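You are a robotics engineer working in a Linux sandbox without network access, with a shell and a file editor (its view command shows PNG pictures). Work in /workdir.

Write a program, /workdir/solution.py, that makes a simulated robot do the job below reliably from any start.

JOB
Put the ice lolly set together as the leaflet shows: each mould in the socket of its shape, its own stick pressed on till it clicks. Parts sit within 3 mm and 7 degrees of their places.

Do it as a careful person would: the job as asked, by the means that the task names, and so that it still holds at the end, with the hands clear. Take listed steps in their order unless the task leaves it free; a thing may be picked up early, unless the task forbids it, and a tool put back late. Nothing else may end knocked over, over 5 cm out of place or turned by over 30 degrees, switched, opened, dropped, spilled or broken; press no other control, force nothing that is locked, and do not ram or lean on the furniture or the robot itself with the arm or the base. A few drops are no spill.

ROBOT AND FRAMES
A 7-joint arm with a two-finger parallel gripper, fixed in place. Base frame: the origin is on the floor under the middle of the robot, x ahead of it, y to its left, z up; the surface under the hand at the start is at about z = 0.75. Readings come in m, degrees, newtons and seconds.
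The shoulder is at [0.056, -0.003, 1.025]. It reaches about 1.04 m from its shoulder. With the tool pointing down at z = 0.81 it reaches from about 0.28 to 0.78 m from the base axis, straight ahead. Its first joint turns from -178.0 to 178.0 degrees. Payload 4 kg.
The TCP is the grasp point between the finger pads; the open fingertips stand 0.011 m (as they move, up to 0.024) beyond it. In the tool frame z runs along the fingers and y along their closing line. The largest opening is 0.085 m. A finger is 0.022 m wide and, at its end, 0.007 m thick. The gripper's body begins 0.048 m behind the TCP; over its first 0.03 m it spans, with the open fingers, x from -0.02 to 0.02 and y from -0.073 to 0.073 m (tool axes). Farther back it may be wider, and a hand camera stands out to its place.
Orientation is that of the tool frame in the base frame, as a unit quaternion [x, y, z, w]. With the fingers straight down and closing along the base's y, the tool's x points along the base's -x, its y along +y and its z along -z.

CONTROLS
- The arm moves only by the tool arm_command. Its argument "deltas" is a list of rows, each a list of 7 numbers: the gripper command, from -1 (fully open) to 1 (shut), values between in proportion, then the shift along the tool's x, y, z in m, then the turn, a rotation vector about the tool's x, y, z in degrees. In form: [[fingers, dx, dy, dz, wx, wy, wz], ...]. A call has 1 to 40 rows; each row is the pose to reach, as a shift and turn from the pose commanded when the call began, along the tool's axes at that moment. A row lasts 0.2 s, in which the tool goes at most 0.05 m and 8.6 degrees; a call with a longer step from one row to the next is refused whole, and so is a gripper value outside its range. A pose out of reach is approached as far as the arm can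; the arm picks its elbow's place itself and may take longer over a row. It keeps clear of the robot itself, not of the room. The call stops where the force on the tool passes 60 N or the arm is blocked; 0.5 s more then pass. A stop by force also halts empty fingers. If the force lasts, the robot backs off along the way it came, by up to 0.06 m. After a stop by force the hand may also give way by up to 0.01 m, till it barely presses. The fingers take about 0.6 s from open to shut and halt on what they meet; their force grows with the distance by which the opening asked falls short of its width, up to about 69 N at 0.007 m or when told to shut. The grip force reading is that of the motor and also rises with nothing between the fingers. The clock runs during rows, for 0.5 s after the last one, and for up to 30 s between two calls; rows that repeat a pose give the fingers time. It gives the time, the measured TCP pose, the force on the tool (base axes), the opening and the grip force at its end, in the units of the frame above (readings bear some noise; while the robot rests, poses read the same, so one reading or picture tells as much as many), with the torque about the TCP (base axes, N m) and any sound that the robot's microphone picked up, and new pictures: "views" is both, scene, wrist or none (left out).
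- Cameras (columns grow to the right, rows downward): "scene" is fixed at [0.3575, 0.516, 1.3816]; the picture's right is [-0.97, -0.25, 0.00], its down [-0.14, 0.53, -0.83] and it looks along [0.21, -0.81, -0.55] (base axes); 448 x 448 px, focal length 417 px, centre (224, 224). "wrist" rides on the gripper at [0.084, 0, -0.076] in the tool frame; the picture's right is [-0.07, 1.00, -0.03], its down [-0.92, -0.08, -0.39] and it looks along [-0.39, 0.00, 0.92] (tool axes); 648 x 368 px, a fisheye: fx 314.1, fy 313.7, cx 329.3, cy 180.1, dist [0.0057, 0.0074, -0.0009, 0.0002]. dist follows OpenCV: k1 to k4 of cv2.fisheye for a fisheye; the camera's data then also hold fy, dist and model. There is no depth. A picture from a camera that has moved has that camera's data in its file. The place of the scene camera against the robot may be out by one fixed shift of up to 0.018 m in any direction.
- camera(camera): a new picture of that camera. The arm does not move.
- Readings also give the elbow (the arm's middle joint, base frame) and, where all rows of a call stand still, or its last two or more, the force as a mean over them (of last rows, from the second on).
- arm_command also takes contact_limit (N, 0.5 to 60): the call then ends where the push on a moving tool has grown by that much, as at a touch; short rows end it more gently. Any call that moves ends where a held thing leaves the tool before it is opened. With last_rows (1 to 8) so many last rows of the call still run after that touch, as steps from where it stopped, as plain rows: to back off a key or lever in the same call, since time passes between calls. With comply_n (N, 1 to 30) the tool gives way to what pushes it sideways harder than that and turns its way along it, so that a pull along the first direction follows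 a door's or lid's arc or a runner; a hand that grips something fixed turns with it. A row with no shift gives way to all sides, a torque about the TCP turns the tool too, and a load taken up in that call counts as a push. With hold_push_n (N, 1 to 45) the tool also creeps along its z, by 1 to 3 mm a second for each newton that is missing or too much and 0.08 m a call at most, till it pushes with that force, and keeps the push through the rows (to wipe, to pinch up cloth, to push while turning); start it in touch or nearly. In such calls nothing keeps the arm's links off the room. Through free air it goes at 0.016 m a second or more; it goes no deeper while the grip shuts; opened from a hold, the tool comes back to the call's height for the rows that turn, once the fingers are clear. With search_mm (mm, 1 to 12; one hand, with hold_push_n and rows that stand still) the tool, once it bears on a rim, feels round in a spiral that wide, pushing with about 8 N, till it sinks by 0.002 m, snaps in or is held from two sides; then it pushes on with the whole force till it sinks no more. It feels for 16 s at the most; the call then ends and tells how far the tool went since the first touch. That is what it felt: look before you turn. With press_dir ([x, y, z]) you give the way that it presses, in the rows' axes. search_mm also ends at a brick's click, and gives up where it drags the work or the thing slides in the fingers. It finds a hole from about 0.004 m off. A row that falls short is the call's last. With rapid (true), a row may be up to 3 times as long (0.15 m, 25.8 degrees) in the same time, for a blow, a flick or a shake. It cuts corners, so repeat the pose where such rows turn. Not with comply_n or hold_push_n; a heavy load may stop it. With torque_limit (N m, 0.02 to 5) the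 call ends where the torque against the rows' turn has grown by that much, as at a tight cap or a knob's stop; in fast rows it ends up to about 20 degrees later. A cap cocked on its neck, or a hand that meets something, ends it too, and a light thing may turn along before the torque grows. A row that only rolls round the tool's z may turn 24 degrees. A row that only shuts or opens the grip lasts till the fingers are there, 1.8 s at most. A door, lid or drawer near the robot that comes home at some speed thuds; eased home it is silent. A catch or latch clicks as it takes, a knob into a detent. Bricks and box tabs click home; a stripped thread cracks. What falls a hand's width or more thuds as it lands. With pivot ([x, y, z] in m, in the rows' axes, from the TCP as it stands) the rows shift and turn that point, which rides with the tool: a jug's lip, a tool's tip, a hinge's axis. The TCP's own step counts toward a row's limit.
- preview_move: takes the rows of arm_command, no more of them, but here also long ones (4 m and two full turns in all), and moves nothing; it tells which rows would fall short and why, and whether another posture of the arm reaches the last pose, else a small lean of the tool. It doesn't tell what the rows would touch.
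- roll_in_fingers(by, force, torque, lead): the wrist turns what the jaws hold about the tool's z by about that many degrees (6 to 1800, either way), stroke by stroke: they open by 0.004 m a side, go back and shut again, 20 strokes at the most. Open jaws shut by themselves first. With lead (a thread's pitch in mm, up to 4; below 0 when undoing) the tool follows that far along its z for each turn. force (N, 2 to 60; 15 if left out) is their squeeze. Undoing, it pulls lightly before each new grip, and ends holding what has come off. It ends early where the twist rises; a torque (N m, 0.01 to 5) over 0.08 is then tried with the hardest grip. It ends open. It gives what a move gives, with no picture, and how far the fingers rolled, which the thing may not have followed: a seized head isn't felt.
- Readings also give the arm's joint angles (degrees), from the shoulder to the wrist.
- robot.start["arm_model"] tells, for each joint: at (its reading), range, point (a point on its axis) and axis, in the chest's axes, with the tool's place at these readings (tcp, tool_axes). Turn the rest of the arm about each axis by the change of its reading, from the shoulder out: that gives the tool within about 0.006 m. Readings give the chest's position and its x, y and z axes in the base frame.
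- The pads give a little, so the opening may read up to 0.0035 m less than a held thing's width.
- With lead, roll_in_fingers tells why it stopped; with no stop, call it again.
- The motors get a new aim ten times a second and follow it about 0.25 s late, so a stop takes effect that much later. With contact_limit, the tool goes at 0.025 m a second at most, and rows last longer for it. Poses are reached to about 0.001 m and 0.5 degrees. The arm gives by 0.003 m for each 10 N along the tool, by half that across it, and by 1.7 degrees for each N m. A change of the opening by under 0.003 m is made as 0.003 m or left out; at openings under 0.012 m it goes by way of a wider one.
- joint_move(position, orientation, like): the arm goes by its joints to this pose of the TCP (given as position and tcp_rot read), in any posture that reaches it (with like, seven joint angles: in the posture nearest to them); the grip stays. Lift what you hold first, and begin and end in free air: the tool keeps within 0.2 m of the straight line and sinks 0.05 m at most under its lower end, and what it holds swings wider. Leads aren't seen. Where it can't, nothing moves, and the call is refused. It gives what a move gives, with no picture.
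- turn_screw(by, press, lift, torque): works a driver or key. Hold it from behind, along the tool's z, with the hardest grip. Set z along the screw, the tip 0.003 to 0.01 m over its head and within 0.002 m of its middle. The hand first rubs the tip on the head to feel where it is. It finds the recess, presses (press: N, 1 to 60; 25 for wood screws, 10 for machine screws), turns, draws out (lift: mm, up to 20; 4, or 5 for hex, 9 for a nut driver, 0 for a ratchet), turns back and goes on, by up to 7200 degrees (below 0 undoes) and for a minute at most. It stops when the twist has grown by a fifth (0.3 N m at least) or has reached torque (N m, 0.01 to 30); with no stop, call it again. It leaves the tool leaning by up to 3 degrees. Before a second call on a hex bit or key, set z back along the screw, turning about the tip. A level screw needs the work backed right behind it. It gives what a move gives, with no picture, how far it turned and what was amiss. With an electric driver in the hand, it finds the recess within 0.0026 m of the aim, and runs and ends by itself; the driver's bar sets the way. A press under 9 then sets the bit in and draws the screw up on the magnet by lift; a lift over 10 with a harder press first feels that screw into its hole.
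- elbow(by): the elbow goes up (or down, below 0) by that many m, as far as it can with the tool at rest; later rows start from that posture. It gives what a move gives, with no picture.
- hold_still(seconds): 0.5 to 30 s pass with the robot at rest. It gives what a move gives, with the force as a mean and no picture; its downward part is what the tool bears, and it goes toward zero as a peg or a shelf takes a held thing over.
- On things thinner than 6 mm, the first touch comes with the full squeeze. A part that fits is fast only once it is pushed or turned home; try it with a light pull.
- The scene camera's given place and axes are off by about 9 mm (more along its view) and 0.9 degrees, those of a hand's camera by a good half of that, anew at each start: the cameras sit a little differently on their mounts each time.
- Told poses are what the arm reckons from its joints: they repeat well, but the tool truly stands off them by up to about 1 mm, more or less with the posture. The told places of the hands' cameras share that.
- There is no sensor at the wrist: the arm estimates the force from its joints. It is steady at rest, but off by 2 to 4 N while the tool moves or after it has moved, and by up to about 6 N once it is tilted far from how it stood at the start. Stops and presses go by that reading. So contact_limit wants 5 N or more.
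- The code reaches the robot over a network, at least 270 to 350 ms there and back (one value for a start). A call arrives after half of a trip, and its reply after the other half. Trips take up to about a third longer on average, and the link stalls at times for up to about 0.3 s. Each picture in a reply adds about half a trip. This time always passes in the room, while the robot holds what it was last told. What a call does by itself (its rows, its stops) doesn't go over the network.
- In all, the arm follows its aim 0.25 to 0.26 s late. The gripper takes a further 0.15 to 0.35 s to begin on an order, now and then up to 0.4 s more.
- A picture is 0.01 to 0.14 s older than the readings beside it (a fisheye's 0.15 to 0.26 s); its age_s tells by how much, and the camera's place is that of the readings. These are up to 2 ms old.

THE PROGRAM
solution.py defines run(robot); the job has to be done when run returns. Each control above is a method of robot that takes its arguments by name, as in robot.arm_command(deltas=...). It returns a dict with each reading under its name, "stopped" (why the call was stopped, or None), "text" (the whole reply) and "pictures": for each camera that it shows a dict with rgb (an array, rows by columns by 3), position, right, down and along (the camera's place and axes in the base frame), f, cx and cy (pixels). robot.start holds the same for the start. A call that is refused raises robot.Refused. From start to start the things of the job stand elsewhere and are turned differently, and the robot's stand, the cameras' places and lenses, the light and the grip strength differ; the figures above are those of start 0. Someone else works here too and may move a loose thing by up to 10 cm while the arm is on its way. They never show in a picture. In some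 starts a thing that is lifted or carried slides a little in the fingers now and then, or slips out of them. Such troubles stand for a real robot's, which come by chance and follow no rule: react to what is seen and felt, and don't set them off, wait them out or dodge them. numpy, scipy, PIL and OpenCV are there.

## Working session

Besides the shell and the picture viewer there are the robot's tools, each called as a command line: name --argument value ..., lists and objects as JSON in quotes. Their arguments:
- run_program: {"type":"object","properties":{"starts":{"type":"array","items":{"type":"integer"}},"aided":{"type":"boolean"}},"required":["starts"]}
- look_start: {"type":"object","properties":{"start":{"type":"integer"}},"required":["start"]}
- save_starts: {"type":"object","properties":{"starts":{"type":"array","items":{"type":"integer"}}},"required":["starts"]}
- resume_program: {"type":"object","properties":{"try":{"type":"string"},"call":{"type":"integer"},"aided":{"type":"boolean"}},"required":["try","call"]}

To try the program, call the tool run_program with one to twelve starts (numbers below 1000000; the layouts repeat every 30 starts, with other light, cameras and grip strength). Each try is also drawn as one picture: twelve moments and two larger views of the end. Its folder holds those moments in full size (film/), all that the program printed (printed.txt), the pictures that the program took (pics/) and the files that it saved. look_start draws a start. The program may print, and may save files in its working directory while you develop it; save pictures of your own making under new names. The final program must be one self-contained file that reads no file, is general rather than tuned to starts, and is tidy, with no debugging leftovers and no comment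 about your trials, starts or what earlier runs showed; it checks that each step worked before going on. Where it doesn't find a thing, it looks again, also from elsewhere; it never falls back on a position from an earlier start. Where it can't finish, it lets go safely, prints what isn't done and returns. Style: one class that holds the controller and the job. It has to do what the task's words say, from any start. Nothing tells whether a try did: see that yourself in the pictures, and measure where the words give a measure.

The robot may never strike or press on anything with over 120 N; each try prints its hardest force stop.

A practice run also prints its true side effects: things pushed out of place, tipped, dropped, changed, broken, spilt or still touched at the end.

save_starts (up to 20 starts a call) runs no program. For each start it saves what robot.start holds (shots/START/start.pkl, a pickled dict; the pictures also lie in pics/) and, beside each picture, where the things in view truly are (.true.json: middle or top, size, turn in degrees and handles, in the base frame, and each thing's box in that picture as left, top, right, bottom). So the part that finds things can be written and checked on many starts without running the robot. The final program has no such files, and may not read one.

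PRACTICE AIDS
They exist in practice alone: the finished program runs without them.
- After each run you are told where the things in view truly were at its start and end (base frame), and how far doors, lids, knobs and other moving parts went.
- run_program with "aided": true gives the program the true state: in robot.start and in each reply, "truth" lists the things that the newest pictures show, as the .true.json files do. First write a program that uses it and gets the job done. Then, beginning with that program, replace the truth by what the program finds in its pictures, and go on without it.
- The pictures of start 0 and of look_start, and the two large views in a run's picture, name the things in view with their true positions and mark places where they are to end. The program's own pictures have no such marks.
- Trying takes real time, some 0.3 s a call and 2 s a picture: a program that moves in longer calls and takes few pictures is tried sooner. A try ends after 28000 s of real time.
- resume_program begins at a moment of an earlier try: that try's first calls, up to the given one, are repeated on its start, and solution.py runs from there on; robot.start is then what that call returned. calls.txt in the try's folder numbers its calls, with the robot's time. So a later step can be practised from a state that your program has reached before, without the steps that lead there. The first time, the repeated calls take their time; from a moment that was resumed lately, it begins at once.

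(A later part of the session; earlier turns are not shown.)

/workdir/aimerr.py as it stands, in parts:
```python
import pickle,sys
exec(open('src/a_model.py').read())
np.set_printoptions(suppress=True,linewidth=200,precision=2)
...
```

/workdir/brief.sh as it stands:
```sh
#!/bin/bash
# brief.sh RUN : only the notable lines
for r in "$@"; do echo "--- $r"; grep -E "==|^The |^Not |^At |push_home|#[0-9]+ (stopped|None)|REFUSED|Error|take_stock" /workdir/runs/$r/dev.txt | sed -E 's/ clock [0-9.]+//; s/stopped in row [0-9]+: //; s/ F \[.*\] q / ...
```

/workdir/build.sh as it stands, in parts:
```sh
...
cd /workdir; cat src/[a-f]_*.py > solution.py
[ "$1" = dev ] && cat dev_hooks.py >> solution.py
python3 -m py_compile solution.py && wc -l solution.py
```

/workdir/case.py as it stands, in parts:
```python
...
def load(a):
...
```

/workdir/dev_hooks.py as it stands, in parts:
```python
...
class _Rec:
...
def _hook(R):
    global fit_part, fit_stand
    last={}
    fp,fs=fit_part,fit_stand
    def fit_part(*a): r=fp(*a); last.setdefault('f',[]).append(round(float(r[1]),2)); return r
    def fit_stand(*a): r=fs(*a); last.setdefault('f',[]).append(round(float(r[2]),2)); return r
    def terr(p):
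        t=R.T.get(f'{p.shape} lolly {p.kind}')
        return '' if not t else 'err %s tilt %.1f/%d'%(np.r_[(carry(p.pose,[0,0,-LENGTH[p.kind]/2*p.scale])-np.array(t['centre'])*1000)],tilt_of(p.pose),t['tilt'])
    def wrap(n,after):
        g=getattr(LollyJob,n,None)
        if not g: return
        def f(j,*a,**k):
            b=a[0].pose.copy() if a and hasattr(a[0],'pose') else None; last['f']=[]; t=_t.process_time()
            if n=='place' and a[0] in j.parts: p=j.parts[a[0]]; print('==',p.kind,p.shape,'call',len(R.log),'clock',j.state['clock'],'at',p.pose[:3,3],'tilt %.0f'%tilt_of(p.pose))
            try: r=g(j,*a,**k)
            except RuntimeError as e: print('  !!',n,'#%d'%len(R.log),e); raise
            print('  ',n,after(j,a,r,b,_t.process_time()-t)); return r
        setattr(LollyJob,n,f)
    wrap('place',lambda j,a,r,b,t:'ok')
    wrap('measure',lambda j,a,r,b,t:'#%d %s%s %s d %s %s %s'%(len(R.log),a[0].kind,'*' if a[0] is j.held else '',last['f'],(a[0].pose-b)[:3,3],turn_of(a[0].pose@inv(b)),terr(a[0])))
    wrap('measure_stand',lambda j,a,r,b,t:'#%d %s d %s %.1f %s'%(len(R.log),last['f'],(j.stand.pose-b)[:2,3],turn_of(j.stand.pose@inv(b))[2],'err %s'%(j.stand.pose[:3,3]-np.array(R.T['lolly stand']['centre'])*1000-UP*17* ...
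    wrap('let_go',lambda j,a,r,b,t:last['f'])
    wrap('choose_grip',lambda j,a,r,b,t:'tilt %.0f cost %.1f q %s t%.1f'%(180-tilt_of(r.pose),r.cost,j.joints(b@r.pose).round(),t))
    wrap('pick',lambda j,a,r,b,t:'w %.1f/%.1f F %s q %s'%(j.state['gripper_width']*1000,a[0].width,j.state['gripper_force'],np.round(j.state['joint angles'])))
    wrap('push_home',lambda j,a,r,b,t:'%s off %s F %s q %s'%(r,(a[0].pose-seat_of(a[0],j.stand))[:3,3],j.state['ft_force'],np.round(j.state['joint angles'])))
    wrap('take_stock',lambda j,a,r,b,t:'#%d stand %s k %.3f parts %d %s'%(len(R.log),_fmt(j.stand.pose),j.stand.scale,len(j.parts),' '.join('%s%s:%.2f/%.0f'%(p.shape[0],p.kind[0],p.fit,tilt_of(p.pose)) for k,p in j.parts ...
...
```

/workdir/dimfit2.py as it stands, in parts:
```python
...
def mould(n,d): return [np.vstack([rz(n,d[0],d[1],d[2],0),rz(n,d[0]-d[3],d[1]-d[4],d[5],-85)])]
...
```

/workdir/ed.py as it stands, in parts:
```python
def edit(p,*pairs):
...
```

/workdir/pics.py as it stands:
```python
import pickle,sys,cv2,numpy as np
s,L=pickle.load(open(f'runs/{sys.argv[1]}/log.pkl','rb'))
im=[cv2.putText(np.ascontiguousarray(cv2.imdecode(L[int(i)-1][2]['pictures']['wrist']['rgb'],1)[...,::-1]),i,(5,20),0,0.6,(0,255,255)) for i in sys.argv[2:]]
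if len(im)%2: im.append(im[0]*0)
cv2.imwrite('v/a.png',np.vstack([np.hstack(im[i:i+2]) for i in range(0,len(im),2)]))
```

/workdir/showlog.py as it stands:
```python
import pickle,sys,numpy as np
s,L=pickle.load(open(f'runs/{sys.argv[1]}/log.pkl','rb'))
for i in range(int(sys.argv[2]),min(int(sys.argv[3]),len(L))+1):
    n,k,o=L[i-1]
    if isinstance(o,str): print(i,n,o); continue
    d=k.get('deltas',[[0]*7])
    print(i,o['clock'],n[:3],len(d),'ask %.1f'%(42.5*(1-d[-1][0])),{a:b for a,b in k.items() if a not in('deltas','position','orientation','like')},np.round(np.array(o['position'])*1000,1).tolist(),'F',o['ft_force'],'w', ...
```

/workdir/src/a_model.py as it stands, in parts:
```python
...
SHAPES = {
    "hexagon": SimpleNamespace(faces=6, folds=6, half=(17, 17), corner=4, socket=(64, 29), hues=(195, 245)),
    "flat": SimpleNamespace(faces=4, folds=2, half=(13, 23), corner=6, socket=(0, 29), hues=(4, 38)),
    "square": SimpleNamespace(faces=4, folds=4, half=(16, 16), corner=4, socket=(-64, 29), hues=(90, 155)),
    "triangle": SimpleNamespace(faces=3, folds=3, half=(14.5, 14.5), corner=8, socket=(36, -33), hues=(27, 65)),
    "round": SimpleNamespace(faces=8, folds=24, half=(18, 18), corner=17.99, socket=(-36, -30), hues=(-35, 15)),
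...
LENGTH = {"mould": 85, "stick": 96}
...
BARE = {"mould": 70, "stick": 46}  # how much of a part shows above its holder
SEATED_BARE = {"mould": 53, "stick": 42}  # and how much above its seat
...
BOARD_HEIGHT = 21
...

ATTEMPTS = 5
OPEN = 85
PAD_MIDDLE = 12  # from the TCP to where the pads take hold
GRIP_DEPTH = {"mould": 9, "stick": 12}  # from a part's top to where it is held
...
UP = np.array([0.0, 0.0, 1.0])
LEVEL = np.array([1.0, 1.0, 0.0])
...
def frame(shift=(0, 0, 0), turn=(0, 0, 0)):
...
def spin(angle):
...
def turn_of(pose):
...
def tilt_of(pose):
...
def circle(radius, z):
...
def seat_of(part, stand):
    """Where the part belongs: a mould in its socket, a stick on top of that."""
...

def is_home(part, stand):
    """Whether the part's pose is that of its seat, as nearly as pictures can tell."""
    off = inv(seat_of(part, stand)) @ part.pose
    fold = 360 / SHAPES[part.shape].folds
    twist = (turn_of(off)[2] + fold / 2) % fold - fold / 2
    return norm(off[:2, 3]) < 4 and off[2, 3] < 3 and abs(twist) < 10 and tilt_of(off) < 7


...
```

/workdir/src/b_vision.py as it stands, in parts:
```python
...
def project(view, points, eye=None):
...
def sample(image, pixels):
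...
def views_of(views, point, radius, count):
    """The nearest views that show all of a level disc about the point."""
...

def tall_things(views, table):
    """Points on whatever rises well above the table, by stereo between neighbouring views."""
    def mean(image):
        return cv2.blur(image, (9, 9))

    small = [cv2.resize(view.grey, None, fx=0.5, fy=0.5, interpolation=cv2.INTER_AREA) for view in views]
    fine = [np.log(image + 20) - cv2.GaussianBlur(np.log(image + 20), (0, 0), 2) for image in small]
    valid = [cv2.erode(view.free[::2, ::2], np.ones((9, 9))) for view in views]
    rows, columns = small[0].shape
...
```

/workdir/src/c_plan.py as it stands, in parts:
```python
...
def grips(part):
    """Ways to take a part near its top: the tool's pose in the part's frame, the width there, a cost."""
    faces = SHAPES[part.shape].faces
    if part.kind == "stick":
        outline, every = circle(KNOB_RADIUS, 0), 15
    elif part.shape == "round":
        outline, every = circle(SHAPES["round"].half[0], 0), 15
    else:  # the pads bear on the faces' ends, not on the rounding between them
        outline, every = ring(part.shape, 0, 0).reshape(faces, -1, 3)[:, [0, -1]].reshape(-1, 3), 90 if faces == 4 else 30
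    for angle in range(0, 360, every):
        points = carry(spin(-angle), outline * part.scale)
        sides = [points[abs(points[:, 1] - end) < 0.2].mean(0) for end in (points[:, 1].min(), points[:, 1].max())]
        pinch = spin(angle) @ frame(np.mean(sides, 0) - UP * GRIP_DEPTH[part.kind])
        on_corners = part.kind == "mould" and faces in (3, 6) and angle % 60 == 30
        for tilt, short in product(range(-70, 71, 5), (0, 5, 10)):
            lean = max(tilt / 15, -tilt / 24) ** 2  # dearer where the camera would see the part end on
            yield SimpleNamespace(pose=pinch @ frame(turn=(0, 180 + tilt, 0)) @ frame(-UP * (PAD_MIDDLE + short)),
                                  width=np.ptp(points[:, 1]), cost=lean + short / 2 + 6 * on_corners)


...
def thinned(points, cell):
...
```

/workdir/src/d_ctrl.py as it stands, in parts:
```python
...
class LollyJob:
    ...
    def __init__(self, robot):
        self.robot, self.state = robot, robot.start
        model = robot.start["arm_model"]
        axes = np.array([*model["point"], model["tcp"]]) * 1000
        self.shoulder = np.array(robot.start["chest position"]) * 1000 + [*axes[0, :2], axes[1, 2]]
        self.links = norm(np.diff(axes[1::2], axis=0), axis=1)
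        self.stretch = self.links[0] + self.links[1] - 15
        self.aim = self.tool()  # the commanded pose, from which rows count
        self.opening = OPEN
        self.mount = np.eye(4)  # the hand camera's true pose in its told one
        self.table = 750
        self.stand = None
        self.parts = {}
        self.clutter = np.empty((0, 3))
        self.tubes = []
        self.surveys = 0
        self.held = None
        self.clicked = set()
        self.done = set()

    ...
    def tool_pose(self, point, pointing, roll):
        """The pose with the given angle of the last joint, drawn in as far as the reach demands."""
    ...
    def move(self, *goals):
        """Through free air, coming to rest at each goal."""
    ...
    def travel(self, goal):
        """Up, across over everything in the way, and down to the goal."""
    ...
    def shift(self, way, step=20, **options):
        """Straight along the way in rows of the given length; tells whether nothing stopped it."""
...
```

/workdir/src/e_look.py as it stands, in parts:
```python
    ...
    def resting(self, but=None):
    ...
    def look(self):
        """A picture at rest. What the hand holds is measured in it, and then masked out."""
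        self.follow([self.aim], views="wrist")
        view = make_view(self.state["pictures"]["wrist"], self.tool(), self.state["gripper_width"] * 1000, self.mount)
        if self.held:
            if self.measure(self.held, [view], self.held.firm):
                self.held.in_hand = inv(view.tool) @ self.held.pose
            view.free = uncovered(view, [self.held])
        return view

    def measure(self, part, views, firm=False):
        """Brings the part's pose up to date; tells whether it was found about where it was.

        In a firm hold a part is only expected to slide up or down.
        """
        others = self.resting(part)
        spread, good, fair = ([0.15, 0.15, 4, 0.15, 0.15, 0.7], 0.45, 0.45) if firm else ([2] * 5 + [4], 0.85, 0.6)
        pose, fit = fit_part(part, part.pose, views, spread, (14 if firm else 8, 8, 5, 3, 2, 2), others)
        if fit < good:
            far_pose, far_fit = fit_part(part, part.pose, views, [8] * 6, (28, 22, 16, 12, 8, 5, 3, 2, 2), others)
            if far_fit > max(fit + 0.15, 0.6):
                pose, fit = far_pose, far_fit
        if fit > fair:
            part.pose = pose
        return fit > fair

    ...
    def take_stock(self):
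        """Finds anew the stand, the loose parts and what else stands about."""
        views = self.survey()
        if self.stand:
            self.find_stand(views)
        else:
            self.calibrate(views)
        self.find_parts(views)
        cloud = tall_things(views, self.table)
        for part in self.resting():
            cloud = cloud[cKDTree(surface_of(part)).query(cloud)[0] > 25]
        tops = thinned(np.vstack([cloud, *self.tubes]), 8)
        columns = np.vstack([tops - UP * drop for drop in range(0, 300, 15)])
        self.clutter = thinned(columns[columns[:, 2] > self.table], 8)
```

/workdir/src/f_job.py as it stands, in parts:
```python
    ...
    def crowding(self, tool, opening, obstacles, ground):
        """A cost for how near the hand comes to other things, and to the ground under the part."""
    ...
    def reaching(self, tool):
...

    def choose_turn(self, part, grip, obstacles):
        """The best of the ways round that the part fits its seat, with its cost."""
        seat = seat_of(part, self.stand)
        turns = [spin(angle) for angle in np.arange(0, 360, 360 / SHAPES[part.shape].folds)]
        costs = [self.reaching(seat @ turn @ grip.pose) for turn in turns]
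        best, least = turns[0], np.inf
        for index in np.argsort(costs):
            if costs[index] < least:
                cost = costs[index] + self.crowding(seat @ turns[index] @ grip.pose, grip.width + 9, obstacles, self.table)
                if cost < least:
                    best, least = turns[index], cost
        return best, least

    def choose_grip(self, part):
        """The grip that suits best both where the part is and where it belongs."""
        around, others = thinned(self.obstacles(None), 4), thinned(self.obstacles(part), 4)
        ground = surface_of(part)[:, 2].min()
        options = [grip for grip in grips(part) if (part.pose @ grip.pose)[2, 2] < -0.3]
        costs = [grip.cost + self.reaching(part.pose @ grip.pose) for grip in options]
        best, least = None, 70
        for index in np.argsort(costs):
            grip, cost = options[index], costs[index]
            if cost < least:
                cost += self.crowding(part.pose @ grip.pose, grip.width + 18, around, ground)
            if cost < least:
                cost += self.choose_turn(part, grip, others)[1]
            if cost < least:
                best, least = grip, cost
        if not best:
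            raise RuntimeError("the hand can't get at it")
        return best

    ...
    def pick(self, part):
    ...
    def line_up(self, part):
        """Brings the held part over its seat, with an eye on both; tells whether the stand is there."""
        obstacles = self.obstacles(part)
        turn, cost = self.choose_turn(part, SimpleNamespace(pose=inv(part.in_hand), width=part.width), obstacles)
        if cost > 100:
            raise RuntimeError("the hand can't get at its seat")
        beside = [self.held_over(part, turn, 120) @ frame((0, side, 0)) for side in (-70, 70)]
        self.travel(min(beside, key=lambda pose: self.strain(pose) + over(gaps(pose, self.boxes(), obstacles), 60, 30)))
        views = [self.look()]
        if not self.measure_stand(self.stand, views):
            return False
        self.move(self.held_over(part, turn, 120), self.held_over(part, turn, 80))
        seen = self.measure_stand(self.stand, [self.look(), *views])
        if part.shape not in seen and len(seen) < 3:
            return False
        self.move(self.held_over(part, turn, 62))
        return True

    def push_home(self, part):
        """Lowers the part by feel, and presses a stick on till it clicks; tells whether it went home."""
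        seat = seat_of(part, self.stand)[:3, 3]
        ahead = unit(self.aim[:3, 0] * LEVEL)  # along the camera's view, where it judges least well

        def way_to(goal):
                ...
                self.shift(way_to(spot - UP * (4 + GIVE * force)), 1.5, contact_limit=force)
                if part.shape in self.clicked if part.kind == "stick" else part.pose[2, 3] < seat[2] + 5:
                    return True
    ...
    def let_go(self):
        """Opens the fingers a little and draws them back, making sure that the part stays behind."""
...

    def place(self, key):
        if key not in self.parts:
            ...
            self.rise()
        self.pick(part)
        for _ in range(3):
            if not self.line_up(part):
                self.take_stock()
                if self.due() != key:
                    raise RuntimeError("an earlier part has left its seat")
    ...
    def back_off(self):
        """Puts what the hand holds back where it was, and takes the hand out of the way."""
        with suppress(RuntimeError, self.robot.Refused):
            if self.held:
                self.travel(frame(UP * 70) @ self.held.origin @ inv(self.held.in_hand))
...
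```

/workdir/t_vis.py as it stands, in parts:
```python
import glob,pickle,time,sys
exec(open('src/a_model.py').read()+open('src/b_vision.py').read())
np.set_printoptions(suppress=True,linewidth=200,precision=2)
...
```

run_program --starts '[1,4,7,8,11,13,16,17]' --aided true

```text
start 1: the program ran to its end; ended at 788 s after 376 calls; force stops 0; side effects: none; picture: runs/019_start1/film.png
truly, at the start (base frame, m): lolly stand middle [0.494, -0.188, 0.77], turned -124.0 degrees; round lolly mould middle [0.547, 0.123, 0.813], turned 122.0 degrees; square lolly mould middle [0.68, 0.003, 0.813], turned -64.0 degrees; flat lolly mould middle [0.511, 0.036, 0.813], turned 146.0 degrees; hexagon lolly mould middle [0.635, 0.091, 0.813], turned -5.0 degrees; triangle lolly mould middle [0.595, 0.007, 0.813], turned -41.0 degrees; round lolly stick middle [0.45, -0.494, 0.823], turned -97.0 degrees; square lolly stick middle [0.448, -0.4, 0.823], turned -122.0 degrees; flat lolly stick middle [0.537, -0.402, 0.823], turned -57.0 degrees; hexagon lolly stick middle [0.618, -0.431, 0.823], turned -82.0 degrees; triangle lolly stick middle [0.544, -0.496, 0.823], turned -117.0 degrees; stick board middle [0.518, -0.474, 0.788], turned -97.0 degrees; porridge oats box middle [0.241, -0.723, 0.856], turned -31.0 degrees
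truly, at the end (base frame, m): lolly stand middle [0.495, -0.19, 0.77], turned -124.0 degrees; round lolly mould middle [0.491, -0.147, 0.798], turned 93.0 degrees; square lolly mould middle [0.551, -0.156, 0.798], turned -125.0 degrees; flat lolly mould middle [0.518, -0.205, 0.798], turned -123.0 degrees; hexagon lolly mould middle [0.485, -0.255, 0.798], turned -63.0 degrees; triangle lolly mould middle [0.451, -0.199, 0.798], turned -4.0 degrees; round lolly stick middle [0.491, -0.147, 0.834], turned -31.0 degrees; square lolly stick middle [0.551, -0.156, 0.834], turned -33.0 degrees; flat lolly stick middle [0.518, -0.205, 0.834], turned -124.0 degrees; hexagon lolly stick middle [0.485, -0.255, 0.834], turned -64.0 degrees; triangle lolly stick middle [0.451, -0.2, 0.834], turned -124.0 degrees; porridge oats box middle [0.241, -0.723, 0.856], turned -31.0 degrees
truly, parts that move: kitchen scale tare button slides from 0 (shut) to 2 (open) mm: -0 at the start, -0 to -0 on the way, -0 at the end
At the square mould: it is not between the fingers.
The set is put together.

start 4: the program ran to its end; ended at 720 s after 334 calls; force stops 0; side effects: none; picture: runs/019_start4/film.png
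truly, at the start (base frame, m): lolly stand middle [0.573, 0.096, 0.774], turned 164.0 degrees; round lolly mould middle [0.618, 0.407, 0.819], turned 149.0 degrees; square lolly mould middle [0.686, 0.331, 0.819], turned 121.0 degrees; flat lolly mould middle [0.508, 0.319, 0.819], turned 161.0 degrees; hexagon lolly mould middle [0.522, 0.416, 0.819], turned 2.0 degrees; triangle lolly mould middle [0.601, 0.312, 0.819], turned -39.0 degrees; round lolly stick middle [0.64, -0.228, 0.829], turned 168.0 degrees; square lolly stick middle [0.607, -0.144, 0.829], turned -94.0 degrees; flat lolly stick middle [0.689, -0.101, 0.829], turned -29.0 degrees; hexagon lolly stick middle [0.777, -0.088, 0.829], turned -54.0 degrees; triangle lolly stick middle [0.742, -0.184, 0.829], turned -89.0 degrees; stick board middle [0.708, -0.177, 0.793], turned -69.0 degrees
truly, at the end (base frame, m): lolly stand middle [0.573, 0.096, 0.774], turned 164.0 degrees; round lolly mould middle [0.614, 0.114, 0.804], turned 115.0 degrees; square lolly mould middle [0.624, 0.052, 0.804], turned 73.0 degrees; flat lolly mould middle [0.565, 0.07, 0.804], turned 163.0 degrees; hexagon lolly mould middle [0.506, 0.087, 0.804], turned -17.0 degrees; triangle lolly mould middle [0.547, 0.137, 0.804], turned 43.0 degrees; round lolly stick middle [0.614, 0.114, 0.841], turned 148.0 degrees; square lolly stick middle [0.624, 0.052, 0.841], turned -16.0 degrees; flat lolly stick middle [0.565, 0.07, 0.841], turned -19.0 degrees; hexagon lolly stick middle [0.506, 0.087, 0.841], turned -76.0 degrees; triangle lolly stick middle [0.549, 0.137, 0.841], turned -76.0 degrees; porridge oats box middle [0.726, -0.48, 0.87], turned -39.0 degrees
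truly, parts that move: kitchen scale tare button slides from 0 (shut) to 2 (open) mm: -0 at the start, -0 to -0 on the way, -0 at the end
The set is put together.

start 7: the program ran to its end; ended at 691 s after 327 calls; force stops 0; side effects: none; picture: runs/019_start7/film.png
truly, at the start (base frame, m): lolly stand middle [0.622, 0.172, 0.759], turned 167.0 degrees; round lolly mould middle [0.57, -0.112, 0.808], turned -122.0 degrees; square lolly mould middle [0.508, -0.019, 0.808], turned -68.0 degrees; flat lolly mould middle [0.704, -0.034, 0.808], turned -28.0 degrees; hexagon lolly mould middle [0.674, -0.137, 0.808], turned 142.0 degrees; triangle lolly mould middle [0.604, -0.011, 0.808], turned 132.0 degrees; round lolly stick middle [0.673, 0.486, 0.819], turned 78.0 degrees; square lolly stick middle [0.666, 0.379, 0.819], turned 53.0 degrees; flat lolly stick middle [0.566, 0.389, 0.819], turned 118.0 degrees; hexagon lolly stick middle [0.477, 0.429, 0.819], turned 93.0 degrees; triangle lolly stick middle [0.567, 0.497, 0.819], turned 58.0 degrees; mould board middle [0.605, -0.096, 0.757], turned 82.0 degrees
truly, at the end (base frame, m): lolly stand middle [0.622, 0.172, 0.759], turned 167.0 degrees; round lolly mould middle [0.666, 0.194, 0.791], turned -119.0 degrees; square lolly mould middle [0.681, 0.127, 0.791], turned 77.0 degrees; flat lolly mould middle [0.616, 0.141, 0.791], turned -13.0 degrees; hexagon lolly mould middle [0.55, 0.157, 0.791], turned 107.0 degrees; triangle lolly mould middle [0.593, 0.213, 0.791], turned 166.0 degrees; round lolly stick middle [0.666, 0.194, 0.832], turned 93.0 degrees; square lolly stick middle [0.681, 0.127, 0.832], turned 77.0 degrees; flat lolly stick middle [0.616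, 0.141, 0.832], turned 166.0 degrees; hexagon lolly stick middle [0.55, 0.157, 0.832], turned 46.0 degrees; triangle lolly stick middle [0.593, 0.214, 0.832], turned 46.0 degrees; porridge oats box middle [0.645, -0.49, 0.842], turned -13.0 degrees
truly, parts that move: kitchen scale tare button slides from 0 (shut) to 2 (open) mm: -0 at the start, -0 to -0 on the way, -0 at the end
The set is put together.

start 8: the program ran to its end; ended at 833 s after 398 calls; force stops 0; side effects: none; picture: runs/019_start8/film.png
truly, at the start (base frame, m): lolly stand middle [0.648, 0.047, 0.77], turned -158.0 degrees; round lolly mould middle [0.638, 0.325, 0.82], turned -122.0 degrees; square lolly mould middle [0.728, 0.256, 0.82], turned -127.0 degrees; flat lolly mould middle [0.537, 0.207, 0.82], turned 171.0 degrees; hexagon lolly mould middle [0.532, 0.314, 0.82], turned 157.0 degrees; triangle lolly mould middle [0.639, 0.217, 0.82], turned -29.0 degrees; round lolly stick middle [0.658, -0.286, 0.831], turned -61.0 degrees; square lolly stick middle [0.593, -0.2, 0.831], turned -86.0 degrees; flat lolly stick middle [0.692, -0.132, 0.83], turned -87.0 degrees; hexagon lolly stick middle [0.771, -0.114, 0.831], turned -46.0 degrees; triangle lolly stick middle [0.747, -0.225, 0.831], turned -81.0 degrees; mould board middle [0.611, 0.298, 0.768], turned -79.0 degrees; kitchen scale middle [0.377, 0.634, 0.761], turned -120.0 degrees
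truly, at the end (base frame, m): lolly stand middle [0.648, 0.047, 0.77], turned -158.0 degrees; round lolly mould middle [0.67, 0.091, 0.803], turned 162.0 degrees; square lolly mould middle [0.723, 0.044, 0.803], turned -158.0 degrees; flat lolly mould middle [0.66, 0.018, 0.803], turned -157.0 degrees; hexagon lolly mould middle [0.597, -0.008, 0.803], turned 142.0 degrees; triangle lolly mould middle [0.6, 0.066, 0.803], turned -36.0 degrees; round lolly stick middle [0.67, 0.091, 0.844], turned -35.0 degrees; square lolly stick middle [0.723, 0.044, 0.844], turned -67.0 degrees; flat lolly stick middle [0.66, 0.018, 0.843], turned -157.0 degrees; hexagon lolly stick middle [0.597, -0.008, 0.844], turned -38.0 degrees; triangle lolly stick middle [0.599, 0.065, 0.844], turned -37.0 degrees
truly, parts that move: kitchen scale tare button slides from 0 (shut) to 2 (open) mm: -0 at the start, -0 to -0 on the way, -0 at the end
At the flat mould: it is not between the fingers.
The set is put together.

start 11: the program ran to its end; ended at 630 s after 310 calls; force stops 0; side effects: none; picture: runs/019_start11/film.png
truly, at the start (base frame, m): lolly stand middle [0.497, 0.167, 0.765], turned 15.0 degrees; round lolly mould middle [0.564, 0.537, 0.809], turned 47.0 degrees; square lolly mould middle [0.654, 0.488, 0.809], turned -127.0 degrees; flat lolly mould middle [0.49, 0.417, 0.809], turned -180.0 degrees; hexagon lolly mould middle [0.47, 0.512, 0.809], turned -173.0 degrees; triangle lolly mould middle [0.58, 0.441, 0.809], turned -20.0 degrees; round lolly stick middle [0.517, -0.126, 0.82], turned -94.0 degrees; square lolly stick middle [0.51, -0.029, 0.82], turned -119.0 degrees; flat lolly stick middle [0.602, -0.026, 0.82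], turned -54.0 degrees; hexagon lolly stick middle [0.685, -0.069, 0.819], turned 116.0 degrees; triangle lolly stick middle [0.614, -0.124, 0.82], turned -114.0 degrees; stick board middle [0.587, -0.103, 0.783], turned -94.0 degrees; mould board middle [0.544, 0.509, 0.763], turned -70.0 degrees
truly, at the end (base frame, m): lolly stand middle [0.493, 0.167, 0.765], turned 16.0 degrees; round lolly mould middle [0.564, 0.537, 0.809], turned 47.0 degrees; square lolly mould middle [0.654, 0.488, 0.809], turned -127.0 degrees; flat lolly mould middle [0.371, 0.395, 0.768], turned -150.0 degrees; hexagon lolly mould middle [0.545, 0.211, 0.794], turned -164.0 degrees; triangle lolly mould middle [0.58, 0.441, 0.809], turned -20.0 degrees; round lolly stick middle [0.517, -0.126, 0.82], turned -94.0 degrees; square lolly stick middle [0.51, -0.029, 0.82], turned -119.0 degrees; flat lolly stick middle [0.602, -0.026, 0.82], turned -54.0 degrees; hexagon lolly stick middle [0.685, -0.069, 0.819], turned 116.0 degrees; triangle lolly stick middle [0.614, -0.124, 0.82], turned -114.0 degrees; porridge oats box middle [0.55, -0.428, 0.856], turned -89.0 degrees
truly, parts that move: kitchen scale tare button slides from 0 (shut) to 2 (open) mm: -0 at the start, -0 to -0 on the way, -0 at the end
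At the flat mould: it does not go in.
At the flat mould: the hand can't get at it.
At the flat mould: the hand can't get at it.
At the flat mould: the hand can't get at it.
At the flat mould: the hand can't get at it.
Not in place: the flat mould, the square mould, the triangle mould, the round mould, the hexagon stick, the flat stick, the square stick, the triangle stick, the round stick.

start 13: the program ran to its end; ended at 698 s after 332 calls; force stops 0; side effects: none; picture: runs/019_start13/film.png
truly, at the start (base frame, m): lolly stand middle [0.617, -0.158, 0.76], turned 115.0 degrees; round lolly mould middle [0.636, 0.175, 0.804], turned 15.0 degrees; square lolly mould middle [0.731, 0.02, 0.804], turned 179.0 degrees; flat lolly mould middle [0.576, 0.1, 0.804], turned 130.0 degrees; hexagon lolly mould middle [0.713, 0.119, 0.804], turned 85.0 degrees; triangle lolly mould middle [0.65, 0.047, 0.804], turned -70.0 degrees; round lolly stick middle [0.471, -0.515, 0.814], turned -95.0 degrees; square lolly stick middle [0.452, -0.42, 0.814], turned 88.0 degrees; flat lolly stick middle [0.556, -0.418, 0.814], turned -55.0 degrees; hexagon lolly stick middle [0.639, -0.444, 0.814], turned -80.0 degrees; triangle lolly stick middle [0.558, -0.503, 0.813], turned 169.0 degrees; mould board middle [0.679, 0.117, 0.759], turned -120.0 degrees; kitchen scale tare button middle [0.48, 0.334, 0.763], slid to -0.0 (shut 0.0, open 0.002)
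truly, at the end (base frame, m): lolly stand middle [0.617, -0.158, 0.76], turned 115.0 degrees; round lolly mould middle [0.657, -0.177, 0.789], turned -1.0 degrees; square lolly mould middle [0.618, -0.224, 0.789], turned 114.0 degrees; flat lolly mould middle [0.592, -0.17, 0.789], turned 115.0 degrees; hexagon lolly mould middle [0.566, -0.116, 0.789], turned -5.0 degrees; triangle lolly mould middle [0.63, -0.113, 0.789], turned -6.0 degrees; round lolly stick middle [0.657, -0.177, 0.825], turned -114.0 degrees; square lolly stick middle [0.618, -0.224, 0.825], turned 115.0 degrees; flat lolly stick middle [0.592, -0.17, 0.825], turned -65.0 degrees; hexagon lolly stick middle [0.566, -0.116, 0.825], turned -4.0 degrees; triangle lolly stick middle [0.63, -0.114, 0.825], turned -125.0 degrees; stick board middle [0.54, -0.492, 0.778], turned -95.0 degrees
truly, parts that move: kitchen scale tare button slides from 0 (shut) to 2 (open) mm: -0 at the start, -0 to -0 on the way, -0 at the end
The set is put together.

start 16: the program ran to its end; ended at 703 s after 335 calls; force stops 0; side effects: none; picture: runs/019_start16/film.png
truly, at the start (base frame, m): lolly stand middle [0.586, 0.11, 0.771], turned -82.0 degrees; round lolly mould middle [0.62, 0.489, 0.821], turned 92.0 degrees; square lolly mould middle [0.706, 0.415, 0.821], turned 128.0 degrees; flat lolly mould middle [0.512, 0.375, 0.821], turned 161.0 degrees; hexagon lolly mould middle [0.512, 0.484, 0.821], turned 51.0 degrees; triangle lolly mould middle [0.615, 0.381, 0.821], turned -30.0 degrees; round lolly stick middle [0.597, -0.21, 0.832], turned -77.0 degrees; square lolly stick middle [0.558, -0.109, 0.832], turned -102.0 degrees; flat lolly stick middle [0.655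, -0.077, 0.832], turned -37.0 degrees; hexagon lolly stick middle [0.754, -0.077, 0.832], turned -62.0 degrees; triangle lolly stick middle [0.713, -0.173, 0.832], turned 162.0 degrees; kitchen scale tare button middle [0.294, 0.605, 0.772], slid to -0.0 (shut 0.0, open 0.002); mould board middle [0.591, 0.463, 0.769], turned -82.0 degrees
truly, at the end (base frame, m): lolly stand middle [0.586, 0.11, 0.771], turned -82.0 degrees; round lolly mould middle [0.55, 0.144, 0.804], turned 98.0 degrees; square lolly mould middle [0.607, 0.183, 0.804], turned -172.0 degrees; flat lolly mould middle [0.617, 0.115, 0.804], turned -82.0 degrees; hexagon lolly mould middle [0.627, 0.047, 0.804], turned -22.0 degrees; triangle lolly mould middle [0.558, 0.067, 0.804], turned -81.0 degrees; round lolly stick middle [0.55, 0.144, 0.845], turned -69.0 degrees; square lolly stick middle [0.607, 0.183, 0.845], turned -81.0 degrees; flat lolly stick middle [0.617, 0.115, 0.845], turned -82.0 degrees; hexagon lolly stick middle [0.627, 0.047, 0.845], turned -81.0 degrees; triangle lolly stick middle [0.556, 0.067, 0.845], turned 159.0 degrees; porridge oats box middle [0.64, -0.441, 0.865], turned -92.0 degrees; washing-up liquid middle [0.511, -0.491, 0.848], turned 24.0 degrees
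truly, parts that move: kitchen scale tare button slides from 0 (shut) to 2 (open) mm: -0 at the start, -0 to -0 on the way, -0 at the end
The set is put together.

start 17: the program ran to its end; ended at 748 s after 359 calls; force stops 0; side effects: none; picture: runs/019_start17/film.png
truly, at the start (base frame, m): lolly stand middle [0.666, -0.074, 0.768], turned -89.0 degrees; round lolly mould middle [0.721, -0.405, 0.815], turned 40.0 degrees; square lolly mould middle [0.556, -0.297, 0.815], turned -55.0 degrees; flat lolly mould middle [0.746, -0.305, 0.815], turned -22.0 degrees; hexagon lolly mould middle [0.62, -0.386, 0.815], turned -174.0 degrees; triangle lolly mould middle [0.649, -0.286, 0.815], turned 135.0 degrees; round lolly stick middle [0.673, 0.259, 0.825], turned -167.0 degrees; square lolly stick middle [0.721, 0.167, 0.826], turned 75.0 degrees; flat lolly stick middle [0.627, 0.14, 0.826], turned 140.0 degrees; hexagon lolly stick middle [0.533, 0.144, 0.826], turned 115.0 degrees; triangle lolly stick middle [0.589, 0.237, 0.826], turned 80.0 degrees; kitchen roll middle [0.375, -0.252, 0.865], turned -164.0 degrees; mould board middle [0.653, -0.368, 0.766], turned 85.0 degrees
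truly, at the end (base frame, m): lolly stand middle [0.666, -0.074, 0.768], turned -89.0 degrees; round lolly mould middle [0.636, -0.038, 0.799], turned 19.0 degrees; square lolly mould middle [0.696, -0.008, 0.799], turned 0.0 degrees; flat lolly mould middle [0.696, -0.073, 0.799], turned -89.0 degrees; hexagon lolly mould middle [0.697, -0.139, 0.799], turned -89.0 degrees; triangle lolly mould middle [0.632, -0.112, 0.799], turned 151.0 degrees; round lolly stick middle [0.636, -0.038, 0.838], turned 152.0 degrees; square lolly stick middle [0.696, -0.008, 0.838], turned 1.0 degrees; flat lolly stick middle [0.696, -0.073, 0.838], turned 91.0 degrees; hexagon lolly stick middle [0.697, -0.139, 0.838], turned 91.0 degrees; triangle lolly stick middle [0.633, -0.111, 0.838], turned 31.0 degrees; washing-up liquid middle [0.479, -0.673, 0.846], turned 74.0 degrees; kitchen roll middle [0.375, -0.252, 0.865], turned -164.0 degrees
truly, parts that move: kitchen scale tare button slides from 0 (shut) to 2 (open) mm: -0 at the start, -0 to -0 on the way, -0 at the end
The set is put together.
```

```bash
cd /workdir; cat > odd.sh <<'E'
#!/bin/bash
# odd.sh RUN.. : like brief.sh but only the steps that were not plain
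for r in "$@"; do ./brief.sh $r | grep -vE "^== [a-z]+ [a-z]+ call [0-9]+ at \[[^]]*\] tilt [012] (#[0-9]+ (touch|None) (None|snap) ){0,2}push_home True[^#]*$" | sed -E 's/stand \[.*\] k/k/; s/ q \[[^]]*\]//g; s/ [a-z]{2}:(1.00|0.9[0-9])\/[012]\b//g' | grep -v '^$'; done
E
chmod +x odd.sh; ./odd.sh $(ls runs | grep ^019)
```

```text
--- 019_start1
 take_stock #42 k 0.930 parts 10
== mould square call 97 at [679.4 2.5 853. ] tilt 0 #106 the held thing left the tool thud
At the square mould: it is not between the fingers.
 take_stock #138 k 0.930 parts 10 sm:1.00/98
== mould square call 138 at [657.3 -66.9 787.8] tilt 98 #157 touch None push_home True off [-0.2 0.5 1.1]
 take_stock #372 k 0.930 parts 10 
The set is put together.
--- 019_start11
 take_stock #42 k 0.963 parts 10 hs:0.98/7
== mould flat call 71 at [490.1 416.8 849.8] tilt 1 #88 touch None #91 touch None #94 touch None #97 touch None #100 touch None #103 touch None #106 touch None push_home False off [-0.2 -0. 12. ] #116 touch None #119 touch None #
At the flat mould: it does not go in. #165 touch None
 take_stock #206 k 0.963 parts 10 hs:1.00/7 fm:0.88/88
== mould flat call 206 at [335.1 375.6 767.5] tilt 88
At the flat mould: the hand can't get at it.
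 take_stock #238 k 0.963 parts 10 hs:0.99/7 fm:0.93/86
== mould flat call 238 at [335.5 374.8 769.8] tilt 86
At the flat mould: the hand can't get at it.
 take_stock #270 k 0.963 parts 10 hs:1.00/6 fm:0.98/86
== mould flat call 270 at [335.1 375.2 768.8] tilt 86
At the flat mould: the hand can't get at it.
 take_stock #303 k 0.963 parts 10 hs:1.00/6 fm:0.90/83
== mould flat call 303 at [334.8 374.4 771.4] tilt 83
At the flat mould: the hand can't get at it.
Not in place: the flat mould, the square mould, the triangle mould, the round mould, the hexagon stick, the flat stick, the square stick, the triangle stick, the round stick.
--- 019_start13
 take_stock #42 k 0.944 parts 10 ts:0.98/3
== stick triangle call 248 at [ 554.6 -500.4 857. ] tilt 3 #266 touch snap push_home True off [ 0.5 0.1 -0.2]
 take_stock #328 k 0.944 parts 10 
The set is put together.
--- 019_start16
 take_stock #44 k 1.073 parts 10
 take_stock #331 k 1.073 parts 10 
The set is put together.
--- 019_start17
 take_stock #42 k 1.020 parts 10 rs:1.00/4
 take_stock #97 k 1.020 parts 10 rs:0.99/5
== stick round call 301 at [668.7 256.4 873.3] tilt 5 #318 None snap push_home True off [ 0.6 -0.2 -0.9]
 take_stock #355 k 1.020 parts 10 
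The set is put together.
--- 019_start4
 take_stock #42 k 0.963 parts 10 rs:1.00/5
== stick round call 275 at [ 636.5 -226.6 872.5] tilt 5 #292 touch snap push_home True off [0.8 1. 3.6]
 take_stock #330 k 0.963 parts 10 
The set is put together.
--- 019_start7
 take_stock #42 k 1.062 parts 10
 take_stock #323 k 1.062 parts 10 
The set is put together.
--- 019_start8
 take_stock #44 k 1.064 parts 10 fs:1.00/6
== mould flat call 69 at [536.6 206.1 865.1] tilt 0 #77 the held thing left the tool None
At the flat mould: it is not between the fingers.
 take_stock #110 k 1.064 parts 10 fs:1.00/5
== mould flat call 110 at [537.1 205.7 865.2] tilt 0 #128 touch None #131 touch None #134 touch None #137 touch None #140 touch None #143 touch None #146 touch None push_home False off [0.5 0.7 5.3] #156 touch None push_home True
== stick flat call 264 at [ 695. -130. 879.] tilt 5 #281 None snap push_home True off [ 0.9 -0. -0.5]
 take_stock #394 k 1.064 parts 10 
The set is put together.
```

```bash
cd /workdir; sed -n '/== mould flat/,/At the/p' runs/019_start11/dev.txt | sed -E 's/ +/ /g' | grep -v "stopped in" | head -24 | cut -c1-140; python3 showlog.py 019_start11 84 107 | grep contact | cut -c1-110 | sed "s/ask.*}//"; python3 - <<'E'
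import pickle
s,L=pickle.load(open('runs/019_start11/log.pkl','rb'))
for i,(n,k,o) in enumerate(L[70:135],71):
    if o.get('pictures'): print(i,[(t['name'][:4],t['centre'],t['yaw'],t['tilt']) for t in o['truth'] if t['name'] in('flat lolly mould','lolly stand')])
E
python3 pics.py 019_start11 83 111
```

```text
== mould flat call 71 clock 159.0 at [490.1 416.8 849.8] tilt 1
 choose_grip tilt 0 cost 0.0 q [ 45. 49. 0. 67. 1. 64. -45.] t0.1
 measure #73 mould [1.0] d [ 0.1 -0.2 1.1] [ 0.6 -1.6 0.2] err [ 1.7 -0.5 0.9] tilt 2.2/0
 measure #75 mould [0.99] d [-0.3 0.1 -0.9] [ 0. -0.3 -0.1] err [ 1.6 -0.4 0. ] tilt 2.5/0
 pick w 24.4/25.0 F 68.1 q [ 48. 44. 6. 66. -2. 68. -43.]
 measure #81 mould* [1.0] d [0. 0.1 9.6] [0.1 0.1 0.2] err [0.7 0.6 9.4] tilt 0.3/2
 measure_stand #81 [0.6, 1.0, 1.0, 1.0, 0.57] d [-0.2 -0. ] 0.1 err [-0.4 0.5 -2.2]
 measure #83 mould* [0.77] d [-0. 0. 0.5] [-0.1 0.1 0.2] err [0.9 0.3 9.9] tilt 0.1/2
 measure_stand #83 [0.76, 1.0, 1.0, 1.0, 1.0] d [ 0.1 -0.2] -0.1 err [-0.3 0.3 -2.2]
 push_home False off [-0.2 -0. 12. ] F [-1.2, 0.9, 1.4] q [26. 36. 3. 98. -2. 46. -7.]
 measure #109 mould* [0.97] d [ 1.3 0.3 -1. ] [-0.1 1.1 -0.1] err [1.9 0.6 8.2] tilt 1.2/2
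 measure_stand #109 [0.74, 1.0, 1.0, 1.0, 0.43] d [-2.6 -0.5] 0.5 err [-1. -0.2 -2.2]
 measure #111 mould* [0.84, 0.84] d [ 0.3 0.2 -0.1] [-0.8 1.2 -0.1] err [1.1 0.1 8.2] tilt 1.7/1
 measure_stand #111 [0.84, 1.0, 1.0, 0.95, 1.0] d [ 0.1 -0.1] -0.1 err [-0.9 -0.3 -2.2]
 push_home False off [ 0.1 -0.4 10.1] F [-0.6, 0.3, 0.9] q [ 26. 34. 2. 102. -1. 42. -8.]
 measure #137 mould* [1.0] d [-0.3 0.2 -4. ] [ 0.1 -0.4 0.6] err [ 0.4 -0.2 4.3] tilt 0.6/0
 measure_stand #137 [0.52, 1.0, 1.0, 1.0, 1.0] d [-1. -0.1] 0.3 err [-0.9 -0.5 -2.2]
 measure #139 mould* [0.84, 0.84] d [-0. -0.3 0. ] [-0.1 0.5 -0.3] err [ 0.6 -0.7 4.7] tilt 0.8/0
 measure_stand #139 [0.73, 1.0, 1.0, 0.92, 1.0] d [ 0. -0.1] -0.1 err [-0.9 -0.5 -2.2]
 push_home False off [0.9 0.1 6.1] F [-1.6, 0.5, 0.7] q [ 25. 34. 0. 102. -0. 42. -8.]
 !! place #163 it does not go in
At the flat mould: it does not go in.
== mould flat call 206 clock 413.1 at [335.1 375.6 767.5] tilt 88
 !! choose_grip #206 the hand can't get at it
85 189.7 arm 7  [490.2, 194.5, 859.6] F [2.7, 2.0, 1.2] w 0.0244 68.1  
88 197.0 arm 30  [490.4, 194.7, 838.7] F [0.7, 0.5, 1.9] w 0.0244 68.4 stopped in
91 201.8 arm 17  [489.3, 194.3, 838.8] F [4.8, 0.8, -0.4] w 0.0244 68.5 stopped i
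94 206.3 arm 16  [489.4, 194.3, 838.6] F [1.4, -0.2, 0.9] w 0.0244 68.4 stopped i
97 210.8 arm 16  [489.5, 194.7, 838.5] F [3.5, 0.3, 0.7] w 0.0244 68.7 stopped in
100 215.4 arm 16  [489.3, 194.2, 838.5] F [0.3, 1.8, 0.7] w 0.0244 68.1 stopped i
103 220.1 arm 16  [488.7, 193.8, 839.0] F [2.5, 3.4, -0.5] w 0.0244 68.2 stopped 
106 224.5 arm 16  [489.2, 194.4, 838.7] F [-1.2, 0.9, 1.4] w 0.0244 68.9 stopped 
71 [('loll', [0.497, 0.167, 0.765], 15.0, 0), ('flat', [0.49, 0.417, 0.809], -180.0, 0)]
73 [('loll', [0.497, 0.167, 0.765], 15.0, 0), ('flat', [0.49, 0.417, 0.809], -180.0, 0)]
75 [('loll', [0.497, 0.167, 0.765], 15.0, 0), ('flat', [0.49, 0.417, 0.809], -180.0, 0)]
81 [('loll', [0.497, 0.167, 0.765], 15.0, 0), ('flat', [0.507, 0.127, 0.912], -165.0, 2)]
83 [('loll', [0.497, 0.167, 0.765], 15.0, 0), ('flat', [0.488, 0.194, 0.863], -165.0, 2)]
109 [('loll', [0.495, 0.167, 0.765], 16.0, 0), ('flat', [0.507, 0.127, 0.903], -165.0, 2)]
111 [('loll', [0.495, 0.167, 0.765], 16.0, 0), ('flat', [0.485, 0.193, 0.864], -164.0, 1)]
```

View /workdir/v/a.png

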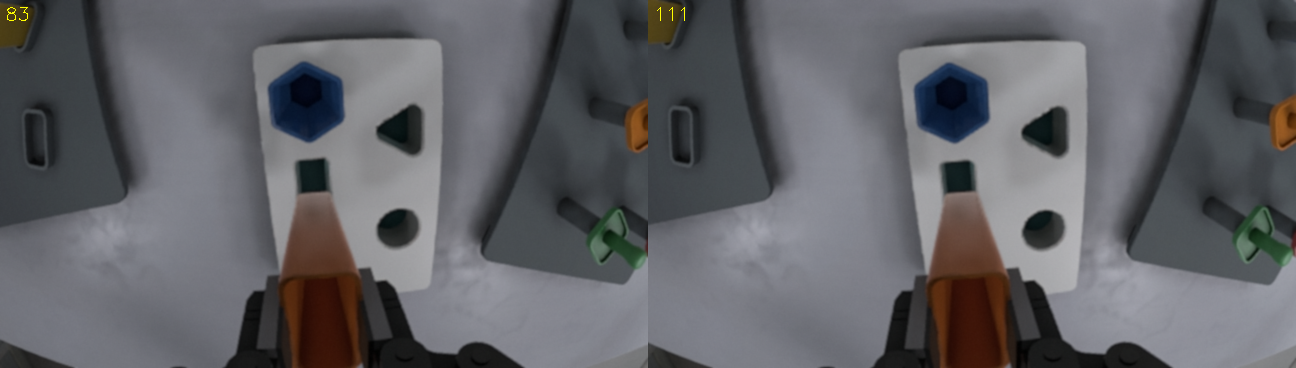

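```bash
cd /workdir && python3 - <<'E'
from ed import edit
edit('src/a_model.py',
("def is_home(",'''def turned(poses, count):
    """The poses, each in so many ways round its own axis."""
    return [pose @ spin(360 * index / count) for pose in poses for index in range(count)]


def is_home('''),
("ATTEMPTS = 5\n","ATTEMPTS = 5\nREGRIP_COST = 25  # what it counts in planning to stand a fallen part up and take it anew\n"))
edit('src/c_plan.py',
("range(-70, 71, 5)","range(-80, 81, 5)"),
("lean = max(tilt / 15, -tilt / 24) ** 2  #","lean = max(tilt / 15, -tilt / 24)  #"),
("""pose=pinch @ frame(turn=(0, 180 + tilt, 0)) @ frame(-UP * (PAD_MIDDLE + short)),
                                  width=np.ptp(points[:, 1]), cost=lean + short / 2 + 6 * on_corners)""",
"""pose=pinch @ frame(turn=(0, 180 + tilt, 0)) @ frame(-UP * (PAD_MIDDLE + short)),
                                  width=np.ptp(points[:, 1]), cost=lean * min(lean, 2) + short / 2 + 6 * on_corners)"""))
edit('src/b_vision.py',
("def tall_things(",'''def bare_spots(views, middle):
    """Places about the middle, and level with it, where the ground looks even from all sides."""
    disc = np.vstack([circle(radius, BOARD_HEIGHT / 2) for radius in range(4, 41, 4)])
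    spots = []
    for spot in np.vstack([circle(radius, 0) for radius in (130, 170, 210)]) + middle:
        shades = [sample(view.grey, project(view, disc + spot)[None]) for view in views_of(views, spot, 40, 3)]
        if shades:
            spots.append((max(np.ptp(shade) / shade.max() for shade in shades), spot))
    spots.sort(key=lambda entry: entry[0])
    return [spot for contrast, spot in spots if contrast < max(0.3, spots[0][0] + 0.03)]


def tall_things('''))
edit('src/d_ctrl.py',("        self.tubes = []\n","        self.tubes = []\n        self.spots = []\n"))
edit('src/e_look.py',
(("    def measure(self, part","        if fit < good:"),'''    def measure(self, part, views):
        """Brings the part's pose up to date; tells whether it was found about where it was."""
        others = self.resting(part)
        pose, spread, reach, good, fair = part.pose, [2, 2, 2, 2, 2, 4], 8, 0.85, 0.6
        if part is self.held and part.firm:  # it is only expected to slide up or down
            spread, reach, good, fair = [0.15, 0.15, 4, 0.15, 0.15, 0.7], 14, 0.45, 0.45
        elif part is not self.held and part.kind == "mould" and tilt_of(pose) < 4:  # it stands on its flat bottom
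            pose, spread = frame(pose[:3, 3], turn_of(pose) * UP), [2, 2, 2, 0.05, 0.05, 4]
        pose, fit = fit_part(part, pose, views, spread, (reach, 8, 5, 3, 2, 2), others)
'''),
("[view], self.held.firm):","[view]):"),
("        cloud = tall_things(views, self.table)\n","""        self.spots = [spot for spot in bare_spots(views, self.stand.pose[:3, 3] * LEVEL + UP * self.table)
                      if self.reaching(self.tool_pose(spot + UP * LENGTH["mould"], -UP, 0)) < 3]
        cloud = tall_things(views, self.table)
"""))
edit('src/f_job.py',
(("    def choose_turn(","    def choose_grip("),'''    def choose_place(self, places, grip, obstacles):
        """The best for the hand of the poses that a part may be put in, with its cost."""
        costs = [self.reaching(place @ grip.pose) for place in places]
        best, least = None, np.inf
        for index in np.argsort(costs):
            if costs[index] < least:
                cost = costs[index] + self.crowding(places[index] @ grip.pose, grip.width + 9, obstacles, self.table)
                if cost < least:
                    best, least = places[index], cost
        return best, least

    def choose_for_held(self, places):
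        grip = SimpleNamespace(pose=inv(self.held.in_hand), width=self.held.width)
        return self.choose_place(places, grip, thinned(self.obstacles(self.held), 4))

    def seats(self, part):
        return turned([seat_of(part, self.stand)], SHAPES[part.shape].folds)

'''),
("""        best, least = None, 70
""","""        best, least = None, 70
        regrip = REGRIP_COST if tilt_of(part.pose) > 20 else np.inf
"""),
("cost += self.choose_turn(part, grip, others)[1]","cost += min(self.choose_place(self.seats(part), grip, others)[1], regrip)"),
(("        obstacles = self.obstacles(part)\n        turn, cost","        beside = "),'''        seat, cost = self.choose_for_held(self.seats(part))
        if cost > 100:
            raise RuntimeError("the hand can't get at its seat")
        turn, obstacles = inv(seat_of(part, self.stand)) @ seat, self.obstacles(part)
'''),
("    def place(self, key):",'''    def set_down(self):
        """Stands the held part upright for the time being: a mould on a bare spot, a stick loose in its mould."""
        part = self.held
        if part.kind == "mould":
            places = turned([frame(spot + UP * LENGTH["mould"] * part.scale) for spot in self.spots], 18)
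        elif ("mould", part.shape) in self.done:
            places = turned([frame(UP * 5) @ seat_of(part, self.stand)], 36)
        else:
            places = [part.origin]
        place, cost = self.choose_for_held(places)
        if cost > 100:
            place = part.origin
        self.travel(frame(UP * 65) @ place @ inv(part.in_hand))
        self.look()
        self.move(frame(UP * 55) @ place @ inv(part.in_hand))
        self.shift(-UP * 25, 5, contact_limit=7)
        self.shift(-UP * 42, 1.2, contact_limit=7)
        part.bare = SEATED_BARE["stick"] if part.kind == "stick" else BARE["mould"]
        self.let_go()

    def place(self, key):'''),
("""        self.pick(part)
        for _ in range(3):""","""        self.pick(part)
        if tilt_of(part.origin) > 20 and self.choose_for_held(self.seats(part))[1] > REGRIP_COST:
            self.set_down()
            self.pick(part)
        for _ in range(3):"""),
("part.pose[2, 3] < seat[2] + 5:","part.pose[2, 3] < seat[2] + 17:"),
(("            if self.held:\n                self.travel(frame(UP * 70)","        with suppress(RuntimeError, self.robot.Refused):\n            if not"),"""            if self.held:
                self.set_down()
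"""),
("Puts what the hand holds back where it was, and","Sets down what the hand holds, and"))
edit('dev_hooks.py',("    wrap('let_go'","    wrap('set_down',lambda j,a,r,b,t:'#%d spots %d q %s'%(len(R.log),len(j.spots),np.round(j.state['joint angles'])))\n    wrap('let_go'"))
edit('brief.sh',('|push_home|','|push_home|set_down|DROP|'))
E
./build.sh dev
for r in 019_start11 019_start17 019_start8 018_start6; do c=$(grep -m1 -o "take_stock #[0-9]*" runs/$r/dev.txt | grep -o "[0-9]*"); s=$(python3 - <<E
import pickle
s,L=pickle.load(open('runs/$r/log.pkl','rb')); print([i+1 for i,e in enumerate(L) if not isinstance(e[2],str) and e[2].get('pictures')][13])
E
); timeout 140 python3 replay.py $r $s $c | tr '\n' ' '; echo $r; done
```

```text
1292 solution.py
31 ['survey'] 019_start11
31 ['survey'] 42 ['choose_grip'] 019_start17
33 ['survey'] 44 ['choose_grip'] 019_start8
31 ['survey'] 018_start6
```

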